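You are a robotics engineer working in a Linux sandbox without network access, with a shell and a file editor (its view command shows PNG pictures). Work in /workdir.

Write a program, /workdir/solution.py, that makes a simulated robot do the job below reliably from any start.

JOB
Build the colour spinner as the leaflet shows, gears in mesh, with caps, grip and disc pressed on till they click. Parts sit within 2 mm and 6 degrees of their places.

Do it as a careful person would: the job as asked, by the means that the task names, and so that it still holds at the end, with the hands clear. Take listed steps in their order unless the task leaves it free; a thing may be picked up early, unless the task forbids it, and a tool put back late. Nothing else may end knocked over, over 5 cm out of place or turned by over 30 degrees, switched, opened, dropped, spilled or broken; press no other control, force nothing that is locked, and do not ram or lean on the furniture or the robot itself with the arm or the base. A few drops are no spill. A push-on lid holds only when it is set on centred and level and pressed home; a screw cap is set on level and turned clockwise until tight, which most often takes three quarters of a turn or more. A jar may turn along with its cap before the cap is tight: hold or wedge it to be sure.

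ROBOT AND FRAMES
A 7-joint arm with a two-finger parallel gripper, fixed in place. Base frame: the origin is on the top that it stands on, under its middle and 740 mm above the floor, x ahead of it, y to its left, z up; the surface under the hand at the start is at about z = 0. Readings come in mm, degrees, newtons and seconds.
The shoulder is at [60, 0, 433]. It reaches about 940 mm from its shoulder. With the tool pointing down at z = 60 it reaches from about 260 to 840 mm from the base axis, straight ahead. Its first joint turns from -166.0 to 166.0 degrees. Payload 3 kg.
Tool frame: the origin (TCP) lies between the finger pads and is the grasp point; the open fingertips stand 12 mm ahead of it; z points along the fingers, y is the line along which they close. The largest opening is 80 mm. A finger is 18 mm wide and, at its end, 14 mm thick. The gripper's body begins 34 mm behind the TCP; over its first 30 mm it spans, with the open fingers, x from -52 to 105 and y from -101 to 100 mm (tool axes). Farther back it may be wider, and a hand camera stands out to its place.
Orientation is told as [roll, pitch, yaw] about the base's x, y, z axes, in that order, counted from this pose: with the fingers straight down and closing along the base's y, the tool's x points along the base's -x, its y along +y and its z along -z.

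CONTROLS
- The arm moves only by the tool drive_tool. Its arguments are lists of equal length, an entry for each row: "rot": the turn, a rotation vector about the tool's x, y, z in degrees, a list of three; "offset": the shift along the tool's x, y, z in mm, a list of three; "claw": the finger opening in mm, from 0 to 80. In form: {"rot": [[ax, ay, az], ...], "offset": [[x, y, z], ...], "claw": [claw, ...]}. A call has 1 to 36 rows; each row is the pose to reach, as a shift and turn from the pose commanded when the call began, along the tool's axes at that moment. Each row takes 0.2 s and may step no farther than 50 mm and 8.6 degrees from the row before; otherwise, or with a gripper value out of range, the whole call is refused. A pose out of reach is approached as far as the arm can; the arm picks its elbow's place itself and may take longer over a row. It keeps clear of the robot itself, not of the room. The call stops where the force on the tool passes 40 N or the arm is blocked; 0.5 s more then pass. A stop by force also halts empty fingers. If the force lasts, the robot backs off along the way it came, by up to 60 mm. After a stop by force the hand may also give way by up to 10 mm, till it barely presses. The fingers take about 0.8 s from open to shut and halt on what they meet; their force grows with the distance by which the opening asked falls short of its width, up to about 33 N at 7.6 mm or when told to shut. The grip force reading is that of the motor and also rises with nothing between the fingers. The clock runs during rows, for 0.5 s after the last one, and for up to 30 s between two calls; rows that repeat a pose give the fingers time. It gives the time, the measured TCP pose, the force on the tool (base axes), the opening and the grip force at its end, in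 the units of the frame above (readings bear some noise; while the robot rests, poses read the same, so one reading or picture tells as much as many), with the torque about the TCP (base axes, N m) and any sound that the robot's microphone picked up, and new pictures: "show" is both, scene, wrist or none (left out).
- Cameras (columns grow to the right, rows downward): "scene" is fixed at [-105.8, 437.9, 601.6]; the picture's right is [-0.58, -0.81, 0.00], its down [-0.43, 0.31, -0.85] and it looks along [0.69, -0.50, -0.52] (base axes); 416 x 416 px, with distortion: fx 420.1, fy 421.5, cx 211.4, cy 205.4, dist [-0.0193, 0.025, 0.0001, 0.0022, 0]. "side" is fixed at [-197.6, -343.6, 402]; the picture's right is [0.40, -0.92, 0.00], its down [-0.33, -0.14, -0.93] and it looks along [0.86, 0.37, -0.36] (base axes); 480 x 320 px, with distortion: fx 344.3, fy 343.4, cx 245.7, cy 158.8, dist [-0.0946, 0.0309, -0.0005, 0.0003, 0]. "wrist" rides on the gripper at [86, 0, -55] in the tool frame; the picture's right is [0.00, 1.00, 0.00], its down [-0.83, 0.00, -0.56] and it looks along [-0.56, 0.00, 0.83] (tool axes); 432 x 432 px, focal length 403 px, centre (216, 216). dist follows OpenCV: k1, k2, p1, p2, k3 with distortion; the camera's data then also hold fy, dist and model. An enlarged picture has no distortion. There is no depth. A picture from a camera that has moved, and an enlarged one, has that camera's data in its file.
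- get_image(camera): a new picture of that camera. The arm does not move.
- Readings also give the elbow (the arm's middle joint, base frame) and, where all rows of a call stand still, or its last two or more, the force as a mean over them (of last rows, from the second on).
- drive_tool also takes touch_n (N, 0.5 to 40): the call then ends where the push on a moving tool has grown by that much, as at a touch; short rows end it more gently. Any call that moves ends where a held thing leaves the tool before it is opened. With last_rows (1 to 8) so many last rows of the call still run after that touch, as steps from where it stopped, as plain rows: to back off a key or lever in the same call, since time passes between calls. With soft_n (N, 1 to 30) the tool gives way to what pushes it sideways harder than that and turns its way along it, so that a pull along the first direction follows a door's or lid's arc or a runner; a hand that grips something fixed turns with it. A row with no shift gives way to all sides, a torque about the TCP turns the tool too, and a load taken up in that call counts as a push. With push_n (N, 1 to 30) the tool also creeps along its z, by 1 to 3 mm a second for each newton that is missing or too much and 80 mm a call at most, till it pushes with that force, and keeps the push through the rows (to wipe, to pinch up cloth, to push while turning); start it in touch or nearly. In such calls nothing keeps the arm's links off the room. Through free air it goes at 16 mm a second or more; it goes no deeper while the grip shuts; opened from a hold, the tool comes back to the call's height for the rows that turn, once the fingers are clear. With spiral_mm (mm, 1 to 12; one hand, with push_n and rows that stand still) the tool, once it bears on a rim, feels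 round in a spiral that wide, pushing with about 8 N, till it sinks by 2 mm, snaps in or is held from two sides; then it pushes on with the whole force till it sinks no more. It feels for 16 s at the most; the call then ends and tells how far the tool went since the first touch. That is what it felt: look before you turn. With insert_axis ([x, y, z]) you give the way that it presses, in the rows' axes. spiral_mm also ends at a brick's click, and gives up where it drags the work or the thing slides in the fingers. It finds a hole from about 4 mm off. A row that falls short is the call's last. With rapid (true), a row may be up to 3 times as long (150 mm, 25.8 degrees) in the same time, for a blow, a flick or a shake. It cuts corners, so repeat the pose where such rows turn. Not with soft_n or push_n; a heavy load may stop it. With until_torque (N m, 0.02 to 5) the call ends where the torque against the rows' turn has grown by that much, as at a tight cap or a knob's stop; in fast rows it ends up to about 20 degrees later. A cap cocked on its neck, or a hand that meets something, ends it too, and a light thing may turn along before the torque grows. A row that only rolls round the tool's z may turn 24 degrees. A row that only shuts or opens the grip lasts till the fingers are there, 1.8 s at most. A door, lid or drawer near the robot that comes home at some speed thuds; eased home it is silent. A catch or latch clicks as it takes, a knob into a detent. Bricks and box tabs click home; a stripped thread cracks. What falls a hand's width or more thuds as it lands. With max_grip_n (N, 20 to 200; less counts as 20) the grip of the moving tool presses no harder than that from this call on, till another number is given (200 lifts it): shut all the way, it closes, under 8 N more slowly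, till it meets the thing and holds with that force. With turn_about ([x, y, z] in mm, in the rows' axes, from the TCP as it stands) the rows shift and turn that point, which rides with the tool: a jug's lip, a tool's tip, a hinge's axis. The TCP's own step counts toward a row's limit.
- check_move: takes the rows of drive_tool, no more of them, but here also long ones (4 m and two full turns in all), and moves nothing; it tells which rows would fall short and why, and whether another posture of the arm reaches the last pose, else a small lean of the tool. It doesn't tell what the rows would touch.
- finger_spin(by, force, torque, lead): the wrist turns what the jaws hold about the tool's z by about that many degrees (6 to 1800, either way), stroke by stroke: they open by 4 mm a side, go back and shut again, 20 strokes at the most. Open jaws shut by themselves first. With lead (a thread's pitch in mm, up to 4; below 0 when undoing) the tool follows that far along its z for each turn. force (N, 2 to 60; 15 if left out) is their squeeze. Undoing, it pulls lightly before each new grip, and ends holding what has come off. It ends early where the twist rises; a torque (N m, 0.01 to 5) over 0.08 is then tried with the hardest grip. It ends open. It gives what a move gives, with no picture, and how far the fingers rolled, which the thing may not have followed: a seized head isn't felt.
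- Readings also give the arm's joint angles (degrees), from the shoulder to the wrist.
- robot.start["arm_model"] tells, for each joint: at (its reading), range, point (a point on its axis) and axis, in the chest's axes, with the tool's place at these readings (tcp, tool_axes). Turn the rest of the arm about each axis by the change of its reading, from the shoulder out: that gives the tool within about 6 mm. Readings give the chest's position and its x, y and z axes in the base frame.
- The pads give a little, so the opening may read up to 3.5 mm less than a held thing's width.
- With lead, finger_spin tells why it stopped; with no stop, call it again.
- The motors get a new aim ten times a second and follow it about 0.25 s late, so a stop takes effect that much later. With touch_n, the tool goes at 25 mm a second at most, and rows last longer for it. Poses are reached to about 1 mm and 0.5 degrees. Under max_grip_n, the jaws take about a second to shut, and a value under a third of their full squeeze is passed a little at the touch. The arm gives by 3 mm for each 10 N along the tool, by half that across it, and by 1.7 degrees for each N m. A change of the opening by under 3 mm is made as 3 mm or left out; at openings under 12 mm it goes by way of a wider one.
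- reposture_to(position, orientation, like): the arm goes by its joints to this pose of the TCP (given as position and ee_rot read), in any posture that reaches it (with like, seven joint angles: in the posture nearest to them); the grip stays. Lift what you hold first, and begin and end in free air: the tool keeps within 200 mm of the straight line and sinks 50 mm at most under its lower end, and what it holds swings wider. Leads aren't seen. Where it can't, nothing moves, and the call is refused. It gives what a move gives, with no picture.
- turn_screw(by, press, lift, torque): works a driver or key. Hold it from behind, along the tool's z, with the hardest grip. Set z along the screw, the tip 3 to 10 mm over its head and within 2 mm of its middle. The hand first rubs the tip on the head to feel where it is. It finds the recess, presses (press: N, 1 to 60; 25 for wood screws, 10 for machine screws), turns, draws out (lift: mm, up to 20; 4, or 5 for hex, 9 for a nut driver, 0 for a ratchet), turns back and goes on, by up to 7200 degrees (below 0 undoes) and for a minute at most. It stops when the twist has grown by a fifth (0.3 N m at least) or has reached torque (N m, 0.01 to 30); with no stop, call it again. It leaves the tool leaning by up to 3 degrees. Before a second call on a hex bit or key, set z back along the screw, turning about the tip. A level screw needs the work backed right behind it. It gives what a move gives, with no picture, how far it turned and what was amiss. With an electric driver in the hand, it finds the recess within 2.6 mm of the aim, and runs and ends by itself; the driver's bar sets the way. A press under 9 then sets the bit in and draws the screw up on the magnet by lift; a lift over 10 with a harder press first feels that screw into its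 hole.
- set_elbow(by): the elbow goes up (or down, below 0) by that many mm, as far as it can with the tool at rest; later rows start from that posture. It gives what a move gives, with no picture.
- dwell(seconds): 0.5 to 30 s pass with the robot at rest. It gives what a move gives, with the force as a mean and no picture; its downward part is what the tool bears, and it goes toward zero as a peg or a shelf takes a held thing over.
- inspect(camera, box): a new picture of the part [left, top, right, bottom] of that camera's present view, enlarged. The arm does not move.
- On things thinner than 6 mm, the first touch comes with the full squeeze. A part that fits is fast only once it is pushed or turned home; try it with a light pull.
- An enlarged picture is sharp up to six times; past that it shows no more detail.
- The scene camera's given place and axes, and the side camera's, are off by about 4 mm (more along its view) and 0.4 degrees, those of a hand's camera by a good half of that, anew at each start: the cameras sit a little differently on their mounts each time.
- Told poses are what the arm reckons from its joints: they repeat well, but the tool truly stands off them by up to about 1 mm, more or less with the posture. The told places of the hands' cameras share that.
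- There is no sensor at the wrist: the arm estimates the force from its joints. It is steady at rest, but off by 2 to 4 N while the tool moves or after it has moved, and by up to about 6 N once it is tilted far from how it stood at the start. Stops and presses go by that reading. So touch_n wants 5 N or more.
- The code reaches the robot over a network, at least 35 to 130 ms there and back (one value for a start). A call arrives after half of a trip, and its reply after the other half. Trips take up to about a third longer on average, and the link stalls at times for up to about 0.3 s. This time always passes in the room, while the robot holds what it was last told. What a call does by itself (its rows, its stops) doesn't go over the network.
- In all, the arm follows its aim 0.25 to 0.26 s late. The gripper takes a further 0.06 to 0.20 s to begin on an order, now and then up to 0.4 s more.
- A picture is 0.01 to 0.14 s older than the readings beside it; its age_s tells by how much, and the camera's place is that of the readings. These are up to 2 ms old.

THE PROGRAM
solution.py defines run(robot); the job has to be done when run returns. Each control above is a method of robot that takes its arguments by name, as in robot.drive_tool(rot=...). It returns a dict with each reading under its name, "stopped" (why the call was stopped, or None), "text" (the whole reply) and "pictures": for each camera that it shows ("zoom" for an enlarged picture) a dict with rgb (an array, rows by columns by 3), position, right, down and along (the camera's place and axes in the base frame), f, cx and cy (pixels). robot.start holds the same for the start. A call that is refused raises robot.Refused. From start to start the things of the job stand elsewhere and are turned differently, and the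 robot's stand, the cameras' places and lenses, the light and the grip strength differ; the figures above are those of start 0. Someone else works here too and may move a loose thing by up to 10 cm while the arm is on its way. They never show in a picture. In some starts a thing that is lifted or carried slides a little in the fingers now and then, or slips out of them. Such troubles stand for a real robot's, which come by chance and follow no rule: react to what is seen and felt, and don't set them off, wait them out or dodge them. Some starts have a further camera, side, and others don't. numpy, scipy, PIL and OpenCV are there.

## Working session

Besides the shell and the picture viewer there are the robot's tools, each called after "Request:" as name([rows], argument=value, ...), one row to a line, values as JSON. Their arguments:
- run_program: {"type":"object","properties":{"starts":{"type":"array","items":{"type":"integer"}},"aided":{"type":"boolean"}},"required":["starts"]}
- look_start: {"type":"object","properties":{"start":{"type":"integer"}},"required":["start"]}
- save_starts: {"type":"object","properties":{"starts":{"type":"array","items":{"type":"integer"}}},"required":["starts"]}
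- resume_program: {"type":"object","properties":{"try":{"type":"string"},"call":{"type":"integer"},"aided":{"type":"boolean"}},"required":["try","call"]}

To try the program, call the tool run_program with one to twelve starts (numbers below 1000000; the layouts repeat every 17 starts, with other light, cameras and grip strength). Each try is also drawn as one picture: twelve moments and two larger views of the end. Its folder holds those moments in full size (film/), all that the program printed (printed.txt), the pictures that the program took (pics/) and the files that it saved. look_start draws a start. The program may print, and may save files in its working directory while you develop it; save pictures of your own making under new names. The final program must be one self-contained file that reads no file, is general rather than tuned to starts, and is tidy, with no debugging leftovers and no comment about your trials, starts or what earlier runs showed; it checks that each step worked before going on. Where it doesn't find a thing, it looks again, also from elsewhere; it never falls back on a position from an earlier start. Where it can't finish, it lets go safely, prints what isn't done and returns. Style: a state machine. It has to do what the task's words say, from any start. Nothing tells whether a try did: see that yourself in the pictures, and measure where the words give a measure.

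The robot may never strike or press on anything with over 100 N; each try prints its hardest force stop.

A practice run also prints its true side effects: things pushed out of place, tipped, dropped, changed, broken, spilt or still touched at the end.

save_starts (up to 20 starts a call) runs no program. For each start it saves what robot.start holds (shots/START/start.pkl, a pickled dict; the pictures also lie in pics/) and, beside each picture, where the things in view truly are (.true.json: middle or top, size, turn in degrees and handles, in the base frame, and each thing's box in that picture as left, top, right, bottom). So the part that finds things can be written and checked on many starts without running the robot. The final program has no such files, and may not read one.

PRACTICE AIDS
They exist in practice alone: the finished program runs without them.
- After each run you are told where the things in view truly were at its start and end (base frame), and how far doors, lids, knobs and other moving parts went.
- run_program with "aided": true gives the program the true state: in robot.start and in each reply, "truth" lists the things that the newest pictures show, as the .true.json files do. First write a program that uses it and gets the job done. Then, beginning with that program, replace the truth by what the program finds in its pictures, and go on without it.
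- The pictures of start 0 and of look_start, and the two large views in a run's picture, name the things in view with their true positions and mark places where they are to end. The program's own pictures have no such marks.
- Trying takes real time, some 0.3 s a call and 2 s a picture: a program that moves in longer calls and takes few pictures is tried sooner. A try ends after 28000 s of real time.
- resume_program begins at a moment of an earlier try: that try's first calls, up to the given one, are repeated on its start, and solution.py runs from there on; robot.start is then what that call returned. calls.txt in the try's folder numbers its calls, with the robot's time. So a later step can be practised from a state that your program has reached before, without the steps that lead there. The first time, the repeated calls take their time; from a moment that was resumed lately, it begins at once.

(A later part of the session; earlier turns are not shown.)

```bash
cd /workdir && ls -la . src dev && wc -l src/*.py && cat src/a_core.py src/b_robot.py
```

```text
.:
total 56
drwxr-xr-x  8 agent agent  4096 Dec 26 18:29 .
drwxr-xr-x 22 root  root   4096 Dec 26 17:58 ..
drwxr-xr-x  2 agent agent  4096 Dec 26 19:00 dev
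drwxr-xr-x  2 agent agent  4096 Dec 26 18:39 pics
drwxr-xr-x 18 agent agent  4096 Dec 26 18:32 runs
drwxr-xr-x 19 agent agent  4096 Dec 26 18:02 shots
-rw-r--r--  1 agent agent 16831 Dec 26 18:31 solution.py
drwxr-xr-x  2 agent agent  4096 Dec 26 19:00 src
drwxr-xr-x  3 agent agent  4096 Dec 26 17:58 start0
-rw-r--r--  1 agent agent   582 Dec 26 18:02 tools_show.py

dev:
total 108
drwxr-xr-x 2 agent agent 4096 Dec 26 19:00 .
drwxr-xr-x 8 agent agent 4096 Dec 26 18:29 ..
-rw-r--r-- 1 agent agent 2355 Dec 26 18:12 ba.py
-rw-r--r-- 1 agent agent 2293 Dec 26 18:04 base.py
-rw-r--r-- 1 agent agent 3084 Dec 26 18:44 cal.pkl
-rw-r--r-- 1 agent agent 2370 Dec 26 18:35 col.py
-rw-r--r-- 1 agent agent 3849 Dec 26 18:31 collect.py
-rw-r--r-- 1 agent agent  786 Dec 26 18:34 data.py
-rw-r--r-- 1 agent agent  411 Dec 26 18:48 draw.py
-rw-r--r-- 1 agent agent  676 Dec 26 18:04 e1.py
-rw-r--r-- 1 agent agent 1293 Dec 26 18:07 e2.py
-rw-r--r-- 1 agent agent  516 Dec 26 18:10 e3.py
-rw-r--r-- 1 agent agent  891 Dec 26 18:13 e4.py
-rw-r--r-- 1 agent agent 1503 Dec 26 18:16 e5.py
-rw-r--r-- 1 agent agent 1747 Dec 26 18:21 e6.py
-rw-r--r-- 1 agent agent  554 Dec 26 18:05 grid.py
-rw-r--r-- 1 agent agent  228 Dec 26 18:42 lib.py
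-rw-r--r-- 1 agent agent 1135 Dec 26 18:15 prof.py
-rw-r--r-- 1 agent agent  920 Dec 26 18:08 rect.py
-rw-r--r-- 1 agent agent 2161 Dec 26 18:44 t_ba.py
-rw-r--r-- 1 agent agent 1889 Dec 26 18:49 t_dims.py
-rw-r--r-- 1 agent agent 2427 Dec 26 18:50 t_dims2.py
-rw-r--r-- 1 agent agent 1152 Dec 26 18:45 t_fit.py
-rw-r--r-- 1 agent agent 2365 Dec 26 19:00 t_plan.py
-rw-r--r-- 1 agent agent 1004 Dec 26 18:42 t_plate.py
-rw-r--r-- 1 agent agent 1489 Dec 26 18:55 t_spot.py
-rw-r--r-- 1 agent agent  914 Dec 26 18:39 t_stand.py

src:
total 76
drwxr-xr-x 2 agent agent  4096 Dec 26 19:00 .
drwxr-xr-x 8 agent agent  4096 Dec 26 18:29 ..
-rw-r--r-- 1 agent agent  4937 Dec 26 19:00 a_core.py
-rw-r--r-- 1 agent agent  8563 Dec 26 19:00 b_robot.py
-rw-r--r-- 1 agent agent  6777 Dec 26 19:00 c_kit.py
-rw-r--r-- 1 agent agent  7580 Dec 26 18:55 d_view.py
-rw-r--r-- 1 agent agent 11397 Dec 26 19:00 e_fit.py
-rw-r--r-- 1 agent agent  3175 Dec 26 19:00 f_spot.py
-rw-r--r-- 1 agent agent 16313 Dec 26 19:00 g_plan.py
  152 src/a_core.py
  186 src/b_robot.py
  144 src/c_kit.py
  166 src/d_view.py
  210 src/e_fit.py
   56 src/f_spot.py
  315 src/g_plan.py
 1229 total
"""Builds the colour spinner: finds the kit with the wrist camera and fits its parts in the leaflet's order.

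Lengths are in mm and angles in degrees. A pose is a 4 x 4 matrix. A part's frame has its origin in
the middle of its foot and z along its bore. The plate's frame lies on the table under the plate's
middle, with x from axle A to axle D.
"""
from collections import Counter
from dataclasses import dataclass
from enum import Enum, auto
from functools import lru_cache
from itertools import product

import cv2
import numpy as np
from scipy.optimize import least_squares
from scipy.spatial.transform import Rotation

X, Y, Z = np.eye(3)
DOWN = np.diag([-1.0, 1.0, -1.0])


# ---------------------------------------------------------------- geometry

def unit(v):
    return np.asarray(v, float) / np.linalg.norm(v)


def wrap(angle, period=360.0):
    return (angle + period / 2) % period - period / 2


def turn(vector):
    """The rotation matrix of a rotation vector."""
    return cv2.Rodrigues(np.radians(np.asarray(vector, float)))[0]


def turn_vector(matrix):
    return Rotation.from_matrix(matrix).as_rotvec(degrees=True)


def swing(a, b):
    """The rotation vector of the shortest turn that takes direction a to direction b."""
    normal = np.cross(a, b)
    size = np.linalg.norm(normal)
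    return (normal / size if size > 1e-9 else X) * np.degrees(np.arctan2(size, np.dot(a, b)))


def angle_between(a, b):
    return float(np.linalg.norm(swing(a, b)))


def turn_between(a, b):
    """The angle by which two poses are turned against each other."""
    return float(np.degrees(np.arccos(np.clip((np.trace(a[:3, :3].T @ b[:3, :3]) - 1) / 2, -1, 1))))


def distance_between(a, b):
    return float(np.linalg.norm(a[:3, 3] - b[:3, 3]))


def heading(v):
    return float(np.degrees(np.arctan2(v[1], v[0])))


def pose(position=(0, 0, 0), axes=np.eye(3)):
    result = np.eye(4)
    result[:3, :3], result[:3, 3] = axes, position
    return result


def inverse(frame):
    return pose(-frame[:3, :3].T @ frame[:3, 3], frame[:3, :3].T)


def apply(frame, points):
    return np.asarray(points, float) @ frame[:3, :3].T + frame[:3, 3]


def shifted(frame, step):
    return pose(frame[:3, 3] + step, frame[:3, :3])


def gap(a, b):
    """The level distance between two points."""
    return float(np.hypot(a[0] - b[0], a[1] - b[1]))


def tool_axes(yaw, pitch=0.0):
    """Fingers down, turned by yaw; a positive pitch raises the camera's side of the hand."""
    return turn(Z * yaw) @ turn(Y * pitch) @ DOWN


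def lean_and_yaw(axes):
    lean = swing(-Z, axes[:, 2])
    return lean, heading(-(turn(-lean) @ axes)[:, 0])


def ring(radius, z, count=48, x=0.0):
    angles = np.arange(count) * 2 * np.pi / count
    return np.stack([x + radius * np.cos(angles), radius * np.sin(angles), np.full(count, float(z))], 1)


def box_skin(low, high, spacing):
    """Points on the faces of a box."""
    ticks = [np.linspace(a, b, int(np.ceil((b - a) / spacing)) + 1) for a, b in zip(low, high)]
    points = np.stack(np.meshgrid(*ticks), -1).reshape(-1, 3)
    return points[(np.isclose(points, low) | np.isclose(points, high)).any(1)]


class Solid:
    """A box or an upright cylinder about a pose, for distance checks."""

    def __init__(self, frame, half, round_=False):
        self.frame, self.half, self.round = frame, np.asarray(half, float), round_
        self.middle = frame[:3, 3]
        self.reach = float(np.linalg.norm(self.half))
        self.top = self.middle[2] + float(np.abs(frame[2, :3]) @ self.half)

    @staticmethod
    def box(frame, low, high):
        low, high = np.asarray(low, float), np.asarray(high, float)
        return Solid(frame @ pose((low + high) / 2), (high - low) / 2)

    @staticmethod
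    def rod(frame, radius, bottom, top, x=0.0, y=0.0):
        return Solid(frame @ pose((x, y, (bottom + top) / 2)), (radius, radius, (top - bottom) / 2), True)

    def distance(self, points):
        local = np.abs((points - self.middle) @ self.frame[:3, :3])
        if self.round:
            over = np.stack([np.hypot(local[..., 0], local[..., 1]), local[..., 2]], -1) - self.half[1:]
        else:
            over = local - self.half
        return np.linalg.norm(np.maximum(over, 0), axis=-1) + np.minimum(over.max(-1), 0)


def clearance(balls, solids, limit=30.0):
    """The least distance between balls (rows of x, y, z, radius) and solids, up to a limit."""
    middle = balls[:, :3].mean(0)
    spread = float((np.linalg.norm(balls[:, :3] - middle, axis=1) + balls[:, 3]).max())
    for solid in solids:
        if solid.distance(middle) - spread < limit:
            limit = min(limit, float((solid.distance(balls[:, :3]) - balls[:, 3]).min()))
    return limit


def as_balls(points, radius):
    return np.column_stack([points, np.full(len(points), float(radius))])


def moved_balls(frame, balls):
    return np.column_stack([apply(frame, balls[:, :3]), balls[:, 3]])


# ---------------------------------------------------------------- the robot

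TIP = 12.0
OPEN = 80.0
CAMERA_MOUNT = pose((85.5, 0.0, -54.6), np.array([[0, 1, 0], [-0.8271, 0, -0.5621], [-0.5621, 0, 0.8271]]).T)
CAMERA_SLANT = 34.2
STAND = [Solid.box(np.eye(4), (-300, -131, 70), (150, 217, 102)),
         Solid.rod(np.eye(4), 105, 0, 100, 40),
         Solid.rod(np.eye(4), 85, 100, 500, 60)]


@lru_cache(maxsize=None)
def finger_balls(opening):
    pad = box_skin((-9, 0, -6), (9, 14, TIP), 2.3)
    pad[:, 2] = np.minimum(pad[:, 2], TIP + 7 - np.abs(pad[:, 0]))
    finger = np.vstack([as_balls(pad, 0), as_balls(box_skin((-10, 10, -34), (10, 26, -10), 4), 1)])
    finger[:, 1] += opening / 2
    return np.vstack([finger, finger * (1, -1, 1, 1)])


@lru_cache(maxsize=None)
def body_balls():
    """The gripper's body with the box on its back, the camera on its stalk and the flange."""
    body = box_skin((-19, -102, -108), (19, 104, -34), 9)
    body[:, 0] *= 1 + (-34 - body[:, 2]) / 150
    camera = apply(CAMERA_MOUNT, box_skin((-13, -14, -27), (13, 14, -3), 7))
    return np.vstack([as_balls(np.vstack([body, camera, box_skin((-52, -13, -84), (-29, 13, -47), 7)]), 3),
                      as_balls(np.linspace((30, 0, -95), (85, 0, -73), 7), 9),
                      [[0, 0, -140, 52], [0, -55, -135, 40]]])


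@lru_cache(maxsize=None)
def hand_balls(opening):
    return np.vstack([finger_balls(opening), body_balls()])


class Kinematics:
    """The arm's joint chain, to tell beforehand whether a pose lies well within reach."""

    def __init__(self, start):
        model, chest = start['arm_model'], np.array(start['chest position'])
        self.at = np.array(model['at'])
        self.low, self.high = np.array(model['range']).T
        self.points, self.axes = np.array(model['point']) + chest, np.array([unit(a) for a in model['axis']])
        self.tool = pose(np.array(model['tcp']) + chest, np.array(model['tool_axes']).T)
        self.shoulder = self.points[0]

    def chain(self, joints):
        frame, points, axes = np.eye(4), [], []
        for point, axis, change in zip(self.points, self.axes, joints - self.at):
            points.append(apply(frame, point))
            axes.append(frame[:3, :3] @ axis)
            rotation = turn(axis * change)
            frame = frame @ pose(point - rotation @ point, rotation)
        return frame @ self.tool, np.array(points), np.array(axes)

    def azimuth(self, position):
        return heading(position - self.shoulder)

    def unwound(self, frame):
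        """The tool's lean and its yaw, the latter on the turn that the last joint can follow."""
        lean, yaw = lean_and_yaw(frame[:3, :3])
        middle = self.azimuth(frame[:3, 3]) - (self.low[6] + self.high[6]) / 2
        return lean, middle + wrap(yaw - middle)

    def solve(self, frame):
        """Joint angles for a pose, with the elbow up and no joint near its end; else None."""
        azimuth = self.azimuth(frame[:3, 3])
        lean, yaw = self.unwound(frame)
        rest = np.array([azimuth, 30, 0, 125, 0, 30, azimuth - yaw])
        room = np.array([10, 10, 10, 7, 50, 8, 14])
        joints = rest.copy()
        weights = np.array([1, 1, 0.25, 1, 0.7, 1, 1])
        for _ in range(30):
            tool, points, axes = self.chain(joints)
            error = np.r_[frame[:3, 3] - tool[:3, 3], 4 * turn_vector(frame[:3, :3] @ tool[:3, :3].T)]
            if np.abs(error).max() < 1:
                return joints if abs(joints[2]) < 45 and gap(points[5], self.shoulder) > 160 else None
            jacobian = np.vstack([np.radians(np.cross(axes, tool[:3, 3] - points)).T, 4 * axes.T]) * weights
            step = weights * (jacobian.T @ np.linalg.solve(jacobian @ jacobian.T + 0.02 * np.eye(6), error))
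            joints = np.clip(joints + step * min(1, 25 / np.abs(step).max()), self.low + room, self.high - room)
        return None

    def arm_balls(self, joints):
        """The wrist and the forearm."""
        tool, points, axes = self.chain(joints)
        wrist = points[5]
        return np.vstack([as_balls(np.linspace(wrist, apply(tool, (0, 0, -215)), 3), 62),
                          as_balls(np.linspace(wrist, wrist - 300 * axes[4], 6), 70),
                          as_balls(wrist + np.outer((-60, 60), axes[5]), 55)])


class Arm:
    """Moves the tool to poses of the base frame."""

    def __init__(self, robot):
        self.robot = robot
        self.kinematics = Kinematics(robot.start)
        self.claw = OPEN
        self.aim = None
        self.take(robot.start, None)

    def take(self, reply, aim):
        """Takes in a reply, and keeps the estimate of the commanded pose close to the readings."""
        self.reply = reply
        self.at = pose(reply['position'], Rotation.from_euler('xyz', reply['ee_rot'], degrees=True).as_matrix() @ DOWN)
        self.opening = reply['opening']
        self.stopped = reply['stopped']
        self.clicked = 'click' in reply['text'].lower()
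        self.arrived = aim is not None and not self.stopped and self.is_at(aim, 2.5)
        if self.arrived:
            error = turn_vector(self.at[:3, :3] @ aim[:3, :3].T)
            self.aim = pose(aim[:3, 3] + 0.25 * (self.at - aim)[:3, 3], turn(0.25 * error) @ aim[:3, :3])
        else:
            self.aim = self.at
        return self.arrived

    def is_at(self, frame, within):
        return distance_between(self.at, frame) < within and turn_between(self.at, frame) < within / 2

    def rows(self, poses):
        steps = [inverse(self.aim) @ frame for frame in poses]
        return dict(rot=[turn_vector(step[:3, :3]).tolist() for step in steps],
                    offset=[step[:3, 3].tolist() for step in steps], claw=[float(self.claw)] * len(steps))

    def follow(self, poses, **options):
        for first in range(0, len(poses), 36):
            batch = poses[first:first + 36]
            if not self.take(self.robot.drive_tool(**self.rows(batch), **options), batch[-1]):
                break
        return self.arrived

    def line(self, start, goal, step=42.0):
        shift, twist = (goal - start)[:3, 3], turn_vector(goal[:3, :3] @ start[:3, :3].T)
        count = int(np.ceil(max(np.linalg.norm(shift) / step, np.linalg.norm(twist) / 7.5, 1e-6)))
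        return [pose(start[:3, 3] + shift * share, turn(twist * share) @ start[:3, :3])
                for share in np.arange(1, count + 1) / count]

    def arc(self, start, goal):
        """Poses from start to goal that keep round the shoulder and turn the way that the wrist can."""
        shoulder = self.kinematics.shoulder

        def values(frame):
            lean, yaw = self.kinematics.unwound(frame)
            return np.r_[gap(frame[:3, 3], shoulder), self.kinematics.azimuth(frame[:3, 3]), frame[2, 3], yaw, lean]

        first, last = values(start), values(goal)
        change = last - first
        length = np.linalg.norm([change[0], np.radians(change[1]) * max(first[0], last[0]), change[2]])
        count = int(np.ceil(max(length / 42, (abs(change[3]) + np.linalg.norm(change[4:])) / 7.5, 1e-6)))
        return [pose(shoulder * (1, 1, 0) + turn(Z * v[1]) @ (v[0], 0, v[2]), turn(v[4:]) @ tool_axes(v[3]))
                for v in np.linspace(first, last, count + 1)[1:]]

    def move(self, *goals, step=42.0, **options):
        """Goes in straight lines through the goals."""
        poses = []
        for goal in goals:
            poses += self.line(poses[-1] if poses else self.aim, goal, step)
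        return self.follow(poses, **options)

    def can_follow(self, poses):
        poses = poses[::-1][::int(np.ceil(len(poses) / 36))][::-1]
        return 'would fall short' not in self.robot.check_move(**self.rows(poses))

    def reposture(self, frame, joints):
        orientation = Rotation.from_matrix(frame[:3, :3] @ DOWN).as_euler('xyz', degrees=True)
        try:
            reply = self.robot.reposture_to(position=frame[:3, 3].tolist(), orientation=orientation.tolist(),
                                            like=joints.tolist())
        except self.robot.Refused:
            return False
        return self.take(reply, frame)

    def set_claw(self, opening):
        self.claw = opening
        return self.follow([self.aim] * 2)

    def raise_elbow(self):
        """Keeps the elbow from wandering off to the side."""
        if abs(self.reply['joint angles'][2]) > 20:
            self.take(self.robot.set_elbow(by=150), self.aim)

    def rest(self, seconds=0.5):
        return self.take(self.robot.dwell(seconds=seconds), self.aim)
```

```bash
cd /workdir && cat src/c_kit.py src/g_plan.py
```

```text
# ---------------------------------------------------------------- the kit, in the plate's frame

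BOARD = (np.array([-330.0, -140.0, 0.0]), np.array([330.0, 60.0, 12.0]))
PLATE = (np.array([-85.0, -38.0, 12.0]), np.array([85.0, 38.0, 22.0]))
BOARD_TOP, PLATE_TOP = BOARD[1][2], PLATE[1][2]
AXLES = {'A': (-51.68, 61.6), 'B': (-17.23, 59.0), 'C': (17.23, 69.0), 'D': (51.68, 79.0)}
PEGS = [(-260, 10), (-160, 10), (160, 10), (260, 10), (-235, -95), (-180, -95), (-110, -95), (195, -95)]
# The white bar and the letters A to D on the plate: middle, half size and area.
MARKS = [((-78.9, 0.0), (4.0, 20.5), 328.0), ((-51.85, -32.35), (4.5, 4.5), 45.0), ((-17.55, -32.05), (4.5, 4.5), 52.0),
         ((16.6, -32.05), (4.5, 4.5), 33.0), ((51.35, -32.05), (4.5, 4.5), 44.0)]
CRANK_RADIUS = 17.3
LEAFLET_WIDTH, LEAFLET_LENGTH, LEAFLET_LEAN = 420.0, 300.0, 27.0


@dataclass(frozen=True)
class Tier:
    """A round section of a part. Teeth are their count, tip radius and phase; a taper is its width and length."""
    bottom: float
    top: float
    radius: float
    teeth: tuple = None
    taper: tuple = (0.25, 0.25)
    x: float = 0.0

    @property
    def outer(self):
        return self.teeth[1] if self.teeth else self.radius


@dataclass
class Piece:
    """A convex piece of a part. Its level orders the drawing; a flat piece faces up (1) or down (-1)."""
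    corners: np.ndarray
    level: float
    facing: int = 0
    hole: bool = False


class Shape:
    """A part's form: convex pieces for drawing its outline, and rods and balls for distance checks.

    The pads may hold it between the two heights of held_at. Lying, it has the tilt and middle height of lies.
    """

    def __init__(self, tiers, held_at, through=False, rings=(), bore=3.2, lies=None):
        self.tiers, self.held_at, self.lies = tiers, held_at, lies
        self.height = max(tier.top for tier in tiers)
        self.radius = max(tier.outer for tier in tiers)
        self.middle = Z * self.height / 2
        self.size = float(np.hypot(self.radius, self.height / 2))
        self.reversible = through and len(tiers) == 1
        counts = [tier.teeth[0] for tier in tiers if tier.teeth]
        self.pitch = 360 / max(counts) if counts else None
        self.period = 360 if any(tier.x for tier in tiers) or not counts else 360 / np.gcd.reduce(counts)
        face = max(tier.top for tier in tiers if not tier.x)
        self.pieces = [piece for tier in tiers for piece in self.pieces_of(tier)]
        self.pieces += [Piece(ring(radius, face), face + 1 / radius, 1) for radius in rings]
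        self.pieces += [Piece(ring(bore, 0.8), -1, -1, True)] + [Piece(ring(bore, face - 1), face + 1, 1, True)] * through
        self.balls = as_balls(np.vstack([ring(tier.outer, z, 24, tier.x) for tier in tiers
                                         for z in np.linspace(tier.bottom, tier.top, 3)]), 0)

    @staticmethod
    def pieces_of(tier):
        level = (tier.bottom + tier.top) / 2
        face = ring(tier.radius - tier.taper[0], tier.top, x=tier.x)
        foot = ring(tier.radius - 0.25, tier.bottom, x=tier.x)
        wall = [ring(tier.radius, z, x=tier.x) for z in (tier.bottom + 0.25, tier.top - tier.taper[1])]
        pieces = [Piece(np.vstack([face, foot] + wall), level), Piece(face, level + 0.05, 1), Piece(foot, level - 0.05, -1)]
        if tier.teeth:
            count, tip, phase = tier.teeth
            tooth = [(radius, side * width, z) for radius, width in ((tier.radius, 1.3), (tip, 0.3))
                     for side in (-1, 1) for z in (tier.bottom + width, tier.top - width)]
            tooth = np.array(tooth + [(tier.radius, 0, tier.bottom), (tier.radius, 0, tier.top)])
            pieces += [Piece(tooth @ turn(Z * (phase + 360 * n / count)).T, level) for n in range(count)]
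        return pieces

    def held_tier(self):
        return next(tier for tier in self.tiers if tier.top >= self.held_at[1])

    def solids(self, frame):
        return [Solid.rod(frame, tier.outer, tier.bottom, tier.top, tier.x) for tier in self.tiers]


def spacer(length):
    return Shape([Tier(0, length, 7.95)], (2, length), True, (4.0,), lies=(90, 8))


SHARP = (0.0, 0.0)
WHEEL = Tier(0, 8.1, 21.05, (24, 25.7, 7.5), SHARP)
SMALL_TEETH = (10, 11.7, 0.0)
PINION = Shape([Tier(0, 7.8, 15.1), Tier(7.8, 19.2, 7.4, SMALL_TEETH, SHARP), Tier(19.2, 43.3, 7.2),
                Tier(43.3, 51, 4.8, taper=(0.6, 0.6))], (24, 43), lies=(102, 11))
DOUBLE_GEAR = Shape([WHEEL, Tier(8.1, 19.1, 7.4, SMALL_TEETH, SHARP)], (10, 19), True, (4.1,))
CRANK_GEAR = Shape([WHEEL, Tier(8.1, 19.3, 9), Tier(8.1, 9.6, 4.25, x=CRANK_RADIUS),
                    Tier(9.6, 25.1, 2.95, taper=(0.9, 0.9), x=CRANK_RADIUS)], (10, 19), True, (4.1,))
CAP = Shape([Tier(0, 12.6, 6.9, taper=(0.3, 1.1))], (2, 12), lies=(90, 7))
GRIP = Shape([Tier(0, 22.7, 7.25, taper=(1.0, 2.8))], (2, 20), lies=(90, 7.5))
DISC = Shape([Tier(0, 10.9, 26.1)], (2, 11), rings=(23.9, 4.1), bore=5.3)


@dataclass(frozen=True)
class Kind:
    """A kind of part. Its colour is a hue and a least saturation of log(red / green), log(blue / green), or a word."""
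    name: str
    shape: Shape
    colour: object
    count: int = 1


WHITE_PINION = Kind('tall pinion', PINION, 'white')
SHORT_SPACER = Kind('short spacer', spacer(10), (221, 0.55))
MEDIUM_SPACER = Kind('medium spacer', spacer(20), (-52, 0.7))
LONG_SPACER = Kind('long spacer', spacer(30), (57, 0.35))
BLUE_GEAR = Kind('blue gear', DOUBLE_GEAR, (130, 0.3))
YELLOW_GEAR = Kind('yellow gear', DOUBLE_GEAR, (-80, 0.75))
RED_GEAR = Kind('crank gear', CRANK_GEAR, (-7, 0.35))
GOLD_CAP = Kind('axle cap', CAP, (-80, 0.65), 3)
BLACK_GRIP = Kind('crank grip', GRIP, 'black')
COLOUR_DISC = Kind('colour disc', DISC, 'rainbow')
KINDS = [COLOUR_DISC, BLUE_GEAR, YELLOW_GEAR, RED_GEAR, WHITE_PINION, LONG_SPACER, SHORT_SPACER, MEDIUM_SPACER,
         BLACK_GRIP, GOLD_CAP]


@dataclass(frozen=True)
class Step:
    """A step of the leaflet: the part, its axle and the height of its foot. The mate is a part that is there already."""
    kind: Kind
    axle: str
    height: float
    mate: Kind = None
    clicks: bool = False

    def __str__(self):
        return f'{self.kind.name} on ' + (f'the {self.mate.name}' if self.mate and self.clicks else f'axle {self.axle}')


STEPS = [Step(WHITE_PINION, 'A', 22),
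         Step(SHORT_SPACER, 'B', 22), Step(BLUE_GEAR, 'B', 32, WHITE_PINION),
         Step(MEDIUM_SPACER, 'C', 22), Step(YELLOW_GEAR, 'C', 42, BLUE_GEAR),
         Step(LONG_SPACER, 'D', 22), Step(RED_GEAR, 'D', 52, YELLOW_GEAR),
         Step(GOLD_CAP, 'B', 51.5, clicks=True), Step(GOLD_CAP, 'C', 61.5, clicks=True), Step(GOLD_CAP, 'D', 71.5, clicks=True),
         Step(BLACK_GRIP, 'D', 62.5, RED_GEAR, True), Step(COLOUR_DISC, 'A', 66, WHITE_PINION, True)]


# ---------------------------------------------------------------- the workplace, and plans for the hand in it

HOVER = 55.0
MOST_PITCH = {1: 52.0, -1: 28.0}
MOST_FITTING_LEAN = 22.0


@dataclass(eq=False)
class Thing:
    """A part, where it was last seen, and the step that it has been fitted for."""
    kind: Kind
    frame: np.ndarray
    step: Step = None

    @property
    def middle(self):
        return apply(self.frame, self.kind.shape.middle)


class Bench:
    """What is known of the workplace. Room that is not yet known to be free counts as taken."""

    def __init__(self):
        self.plate = None
        self.leaflet = None
        self.things = []

    def tall_solids(self):
        if self.plate is None:
            return STAND + [Solid.box(np.eye(4), (-1500, -1500, -50), (1500, 1500, 290))]
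        foot, half = (self.plate @ pose((0, 130, 0)), 450) if self.leaflet is None else (self.leaflet, LEAFLET_WIDTH / 2 + 8)
        leaning = foot @ pose(axes=turn(-X * LEAFLET_LEAN))
        return STAND + [Solid.box(leaning, (-half, -8, -20), (half, 100, LEAFLET_LENGTH + 8))]

    def fixtures(self):
        return ([Solid.box(self.plate, (-900, -900, -50), (900, 900, 0)), Solid.box(self.plate, *BOARD), Solid.box(self.plate, *PLATE)]
                + [Solid.rod(self.plate, 3, PLATE_TOP, top, x) for x, top in AXLES.values()]
                + [Solid.rod(self.plate, 3.5, BOARD_TOP, BOARD_TOP + 7, x, y) for x, y in PEGS])

    def solids(self, without=None):
        if self.plate is None:
            return self.tall_solids()
        return self.tall_solids() + self.fixtures() + [solid for thing in self.things if thing is not without
                                                       for solid in thing.kind.shape.solids(thing.frame)]

    def loose(self, kind):
        return [thing for thing in self.things if thing.kind is kind and not thing.step]

    def missing(self):
        return [kind for kind in KINDS if sum(thing.kind is kind for thing in self.things) < kind.count]

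    def mate(self, step):
        return next(thing for thing in self.things if thing.kind is step.mate and thing.step)

    def seat(self, step):
        """The pose of the step's part when it is home, and the height of the tip of the axle or pin that takes it."""
        x, top = AXLES[step.axle]
        seat = self.plate @ pose((x, 0, step.height))
        if not (step.mate and step.clicks):
            return seat, self.plate[2, 3] + top
        mate = self.mate(step)
        pin = mate.kind.shape.tiers[-1]
        tip = apply(mate.frame, (pin.x, 0, pin.top))
        return pose((*tip[:2], seat[2, 3]), seat[:3, :3]), tip[2]

    def spins(self, step):
        """The turns on its seat, from the plate's x, that suit the step's part: a gear's gaps must take its mate's teeth."""
        if not step.mate or step.clicks:
            return np.arange(0.0, 360, 10)
        (count, _, phase), (mate_count, _, mate_phase) = WHEEL.teeth, SMALL_TEETH
        mate_tooth = wrap(heading((inverse(self.plate) @ self.mate(step).frame)[:, 0]) + mate_phase, 360 / mate_count)
        return 180 - mate_tooth * mate_count / count - phase + (np.arange(count) + 0.5) * 360 / count


@dataclass
class Plan:
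    """A pose of the tool at a part, the pose that it comes from, and the opening that clears the part."""
    tool: np.ndarray
    hover: np.ndarray
    opening: float
    final: bool = False


def cheapest(options, check):
    """Of options (cost, value), the checked result that is cheapest with the extra cost that its check adds."""
    least, best = np.inf, None
    for cost, value in sorted(options, key=lambda option: option[0]):
        if cost >= least:
            break
        extra, result = check(value) or (np.inf, None)
        if cost + extra < least:
            least, best = cost + extra, result
    return best


def lean_of(axes):
    return float(np.degrees(np.arccos(np.clip(-axes[2, 2], -1, 1))))


def grip_width(shape):
    tier = shape.held_tier()
    return 2 * tier.outer * (np.cos(np.pi / tier.teeth[0]) if tier.teeth else 1)


def most_standing_lean(shape):
    """The lean from which a part that is let go is sure to settle on its foot."""
    return 0.55 * np.degrees(np.arctan2(shape.tiers[0].radius, shape.height / 2))


class Planner:
    """Finds poses and paths in which the arm reaches and touches nothing."""

    def __init__(self, arm, bench):
        self.arm, self.bench = arm, bench
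        self.failed = []

    def effort(self, frame):
        """The cost of turning the hand to a pose, which is high near poses that have failed."""
        unwound = self.arm.kinematics.unwound
        (lean, yaw), (lean_now, yaw_now) = unwound(frame), unwound(self.arm.aim)
        return (0.04 * (abs(yaw - yaw_now) + np.linalg.norm(lean - lean_now))
                + 60 * sum(distance_between(frame, bad) < 70 and turn_between(frame, bad) < 25 for bad in self.failed))

    def reaches(self, frame):
        """Whether the arm can take a pose with its links clear."""
        joints = self.arm.kinematics.solve(frame)
        solids = self.bench.tall_solids()
        return joints is not None and clearance(self.arm.kinematics.arm_balls(joints), [solids[0], solids[-1]]) > 8

    def room(self, frames, balls, solids, limit=8.0):
        for frame in frames:
            limit = clearance(moved_balls(frame, balls), solids, limit)
            if limit < 0:
                break
        return limit

    def margin(self, frames, opening, solids):
        """The hand's clearance over some poses; its body must keep farther off than its fingers."""
        body = self.room(frames, body_balls(), solids, 10.0) - 2
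        return body if body < 0 else min(body, self.room(frames, finger_balls(round(opening)), solids))

    def route(self, goal, balls, solids):
        """A path that rises, crosses above everything and comes down; None if there is none."""
        start = self.arm.aim
        direct = self.arm.line(start, goal, 15)
        if distance_between(start, goal) < 45 and turn_between(start, goal) < 35 and self.room(direct, balls, solids) > 2:
            return self.arm.line(start, goal)
        unknown = Solid.box(np.eye(4), (-1500, -1500, -50), (1500, 1500, 55))
        for height in (90, 110, 135, 165, 200, 250, 310, 390):
            first, last = (shifted(frame, Z * max(0, height - frame[2, 3])) for frame in (start, goal))
            across = self.arm.arc(first, last)
            if self.room(across, balls, solids + [unknown], 14) > 12 and all(map(self.reaches, across[2::3])):
                legs = [self.arm.line(a, b) if distance_between(a, b) > 1 else [] for a, b in ((start, first), (last, goal))]
                return legs[0] + across + legs[1]
        return None

    def viewpoint(self, target, distance, yaws, slants):
        """A pose from which the camera looks at a target; the first yaw and slant are the ones preferred."""
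        solids, blockers = self.bench.solids(), self.bench.tall_solids()

        def check(frame):
            sight = as_balls(np.linspace(target, apply(frame @ CAMERA_MOUNT, (0, 0, 0)), 60), 0)
            if self.bench.plate is not None and clearance(sight, blockers) < 2:
                return None
            return (0, frame) if self.room([frame], hand_balls(OPEN), solids, 25) > 20 and self.reaches(frame) else None

        options = []
        for yaw, slant in product(yaws, slants):
            axes = tool_axes(yaw, CAMERA_SLANT - slant)
            camera = pose(axes=axes) @ CAMERA_MOUNT
            frame = pose(target - camera[:3, 3] - distance * camera[:3, 2], axes)
            options.append((abs(slant - slants[0]) + 0.05 * abs(wrap(yaw - yaws[0])) + self.effort(frame), frame))
        return cheapest(options, check)

    # -- taking a part

    def grasp(self, thing):
        """A grasp from which the part can be fitted, or else stood up or laid down in a better place."""
        shape, frame, solids = thing.kind.shape, thing.frame, self.bench.solids(thing)
        tier, width, own = shape.held_tier(), grip_width(shape), shape.solids(thing.frame)
        if tier.teeth:
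            spins = (np.arange(tier.teeth[0]) + 0.5) * 360 / tier.teeth[0] - 90
        else:
            spins = np.arange(0.0, 360, 10)
            if not any(tier.x for tier in shape.tiers):
                level = frame[:3, :3].T @ (Z if abs(frame[2, 2]) < 0.9 else -self.arm.aim[:3, 0])
                spins += heading(level)
        angles = np.array(list(product(spins, (0, -10, 10, -20, 20), np.arange(-180.0, 180, 5))))
        turns = frame[:3, :3] @ Rotation.from_euler('ZXY', angles, degrees=True).as_matrix() @ DOWN
        options = []
        for (_, skew, pitch), axes in zip(angles, turns):
            if -axes[2, 2] < 0.55 or abs(axes[2, 1]) > 0.45:
                continue
            left = max(0.0, abs(pitch) - MOST_PITCH[1 if pitch > 0 else -1])
            if left > most_standing_lean(shape) and not (shape.lies and left < 105):
                continue
            cost = (min(abs(pitch), MOST_FITTING_LEAN) + 25 * (abs(pitch) > MOST_FITTING_LEAN) + 2 * abs(skew)
                    + (2 * left if left <= most_standing_lean(shape) else 130) + 0.3 * lean_of(axes) + 40 * abs(axes[2, 1]))
            options.append((cost + self.effort(pose(thing.middle, axes)), (axes, skew)))

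        def check(option):
            axes, skew = option
            results = []
            for shortfall, tool in self.pad_places(thing, axes):
                hover = tool @ pose(-Z * HOVER)
                way = [tool, tool @ pose(-Z * 12), tool @ pose(-Z * 30), shifted(tool, Z * 10), hover, shifted(hover, Z * 45)]
                for spare in (14, 8):
                    opening = 2 * tier.outer + spare + shape.height * np.sin(np.radians(abs(skew)))
                    if self.margin(way[:3], opening, own) < 1:
                        continue
                    margin = min(self.margin(way, opening, solids), self.margin(way[:1], width + 2, solids))
                    if margin > 1:
                        tight = max(0, 5 - self.margin(way[:1], opening, solids[:len(STAND) + 1] + solids[len(STAND) + 3:]))
                        results.append((shortfall + 3 * tight + (14 - spare) / 2, Plan(tool, hover, opening)))
                        break
            best = min(results, key=lambda result: result[0], default=None)
            return best if best and self.reaches(best[1].tool) and self.reaches(best[1].hover) else None

        return cheapest(options, check)

    def pad_places(self, thing, axes):
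        """Poses with these axes, deep and shallow, that put much of the part's axis between the pads; with their costs."""
        shape, frame = thing.kind.shape, thing.frame
        low, high = shape.held_at
        line = apply(frame, np.outer(np.arange(max(low - 2, shape.held_tier().bottom), high + 0.1, 0.5), Z))
        centre = apply(frame, Z * max(high - 7, (low + high) / 2))
        steps = np.array(list(product(np.arange(-8, 8.1), [0], np.arange(-16, 4.1))))
        origins = centre + steps @ axes.T
        corners = origins[:, None] + np.array([(x, y, z) for x, z in ((-9, 10), (-7, TIP), (7, TIP), (9, 10))
                                               for y in (-grip_width(shape) / 2 - 14, grip_width(shape) / 2 + 14)]) @ axes.T
        local = (line[None] - origins[:, None]) @ axes
        held = 0.5 * ((np.abs(local[..., 0]) < 8) & (np.abs(local[..., 2] - 3) < 8.2)).sum(1)
        floor = max(support(self.bench.plate, thing.middle, -3), apply(frame, shape.balls[:, :3])[:, 2].min())
        above = np.minimum(corners[..., 2].min(1) - floor - 1.6,
                           ((corners - frame[:3, 3]) @ frame[:3, 2]).min(1) - low + (0.2 if frame[2, 2] > 0.7 else 99))
        off_centre = np.linalg.norm(np.cross(local[:, 0] - 3 * Z, axes.T @ frame[:3, 2]), axis=1)
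        costs = 1.5 * np.maximum(14 - held, 0) + 1.2 * off_centre + 0.2 * np.linalg.norm(steps + 3 * Z, axis=1)
        places = []
        for least in (0, 3):
            allowed = np.flatnonzero((above >= least) & (held >= 4.5))
            if len(allowed):
                best = allowed[costs[allowed].argmin()]
                places.append((costs[best], pose(origins[best], axes)))
        return [(cost - 0.8 * places[0][0], tool) for cost, tool in places]

    # -- putting a part

    def fitting(self, thing, held, step):
        """Brings the part, held at that pose in the hand, home on its seat."""
        if held[2, 2] > -np.cos(np.radians(MOST_FITTING_LEAN + 2)):
            return None
        shape, solids = thing.kind.shape, self.bench.solids(thing)
        seat, tip = self.bench.seat(step)
        width = grip_width(shape)
        spins = self.bench.spins(step)
        if not step.mate or step.clicks:
            spins = spins + heading((inverse(seat) @ self.arm.aim @ held)[:, 0])
        options = []
        for spin in spins:
            tool = spun(seat, spin) @ inverse(held)
            pin_astray = abs(wrap(spin)) if any(tier.x for tier in shape.tiers) else 0
            options.append((self.effort(tool) + 0.3 * min(pin_astray, 90), tool))

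        def check(tool):
            hover = shifted(tool, Z * (tip - seat[2, 3] + 16))
            way = [shifted(tool, -Z), tool @ pose(-Z * 15), tool @ pose(-Z * HOVER)]
            margin = min(self.margin(way[:1], width, solids), self.margin(way, width + 8, solids))
            if margin < 0 or not (self.reaches(tool) and self.reaches(hover)):
                return None
            tight = max(0, 6 - self.room(way[:1], body_balls(), solids))
            return 3 * tight + 3 * max(0, 0.8 - margin), Plan(tool, hover, width + 8, True)

        return cheapest(options, check)

    def setting_down(self, thing, held):
        """Stands the held part on a free spot of the board, or lays it down there if the hand cannot lean that far."""
        shape, plate, solids = thing.kind.shape, self.bench.plate, self.bench.solids(thing)
        width = grip_width(shape)
        others = solids[:len(STAND) + 1] + solids[len(STAND) + 3:]
        spots = grid(plate, (-240, -115), (180, 35), 15, BOARD_TOP).reshape(-1, 3)
        room = np.min([solid.distance(spots + 5 * Z) for solid in others], axis=0) - shape.radius
        costs = np.maximum(45 - room, 0) + 0.03 * np.linalg.norm(spots - (self.arm.aim @ held)[:3, 3], axis=1)
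        costs += 0.04 * np.linalg.norm(spots - apply(plate, (0, -90, 0)), axis=1)
        chosen = [index for index in np.argsort(costs)[:25] if room[index] > 15]
        pitch = np.degrees(np.arctan2(held[0, 2], -held[2, 2]))
        options = []
        for left in np.r_[np.arange(0, most_standing_lean(shape), 4), (80, 90, 100) if shape.lies else ()]:
            for yaw in heading(-self.arm.aim[:3, 0]) + np.arange(0, 360, 30):
                axes = tool_axes(yaw, pitch - np.sign(pitch) * left)
                if left < 45:
                    lean = swing(Z, axes @ held[:3, 2])
                    axes = turn(-axes[:, 0] * np.dot(lean, axes[:, 0]) * (abs(pitch) < 30)) @ axes
                if lean_of(axes) < MOST_PITCH[1] + 5:
                    cost = 30 * left / most_standing_lean(shape) if left < 45 else 120 + abs(left - 90)
                    effort = self.effort(pose(spots[chosen[0]], axes))
                    options += [(cost + costs[index] + effort, (spots[index], axes)) for index in chosen]
        drops = {}

        def check(option):
            spot, axes = option
            tool = pose(spot - axes @ held[:3, 3], axes)
            lowest = apply(tool @ held, shape.balls[:, :3])[:, 2].min() - spot[2]
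            fingers = moved_balls(tool, finger_balls(round(width + 12)))
            drop = max(0, 1.2 - ((fingers[:, 2] - fingers[:, 3]).min() - spot[2] - lowest))
            tool = shifted(tool, Z * (drop - lowest))
            way = [tool, tool @ pose(-Z * 20), tool @ pose(-Z * HOVER)]
            if drop > 3 or self.margin(way, width + 12, solids) < 0.5:
                return None
            plan = Plan(tool, shifted(tool, Z * 45), width + 12)
            tight = max(0, 8 - self.room(way, hand_balls(round(width + 12)), others))
            return (6 * drop + 2 * tight, plan) if self.reaches(tool) and self.reaches(plan.hover) else None

        return cheapest(options, check)
```

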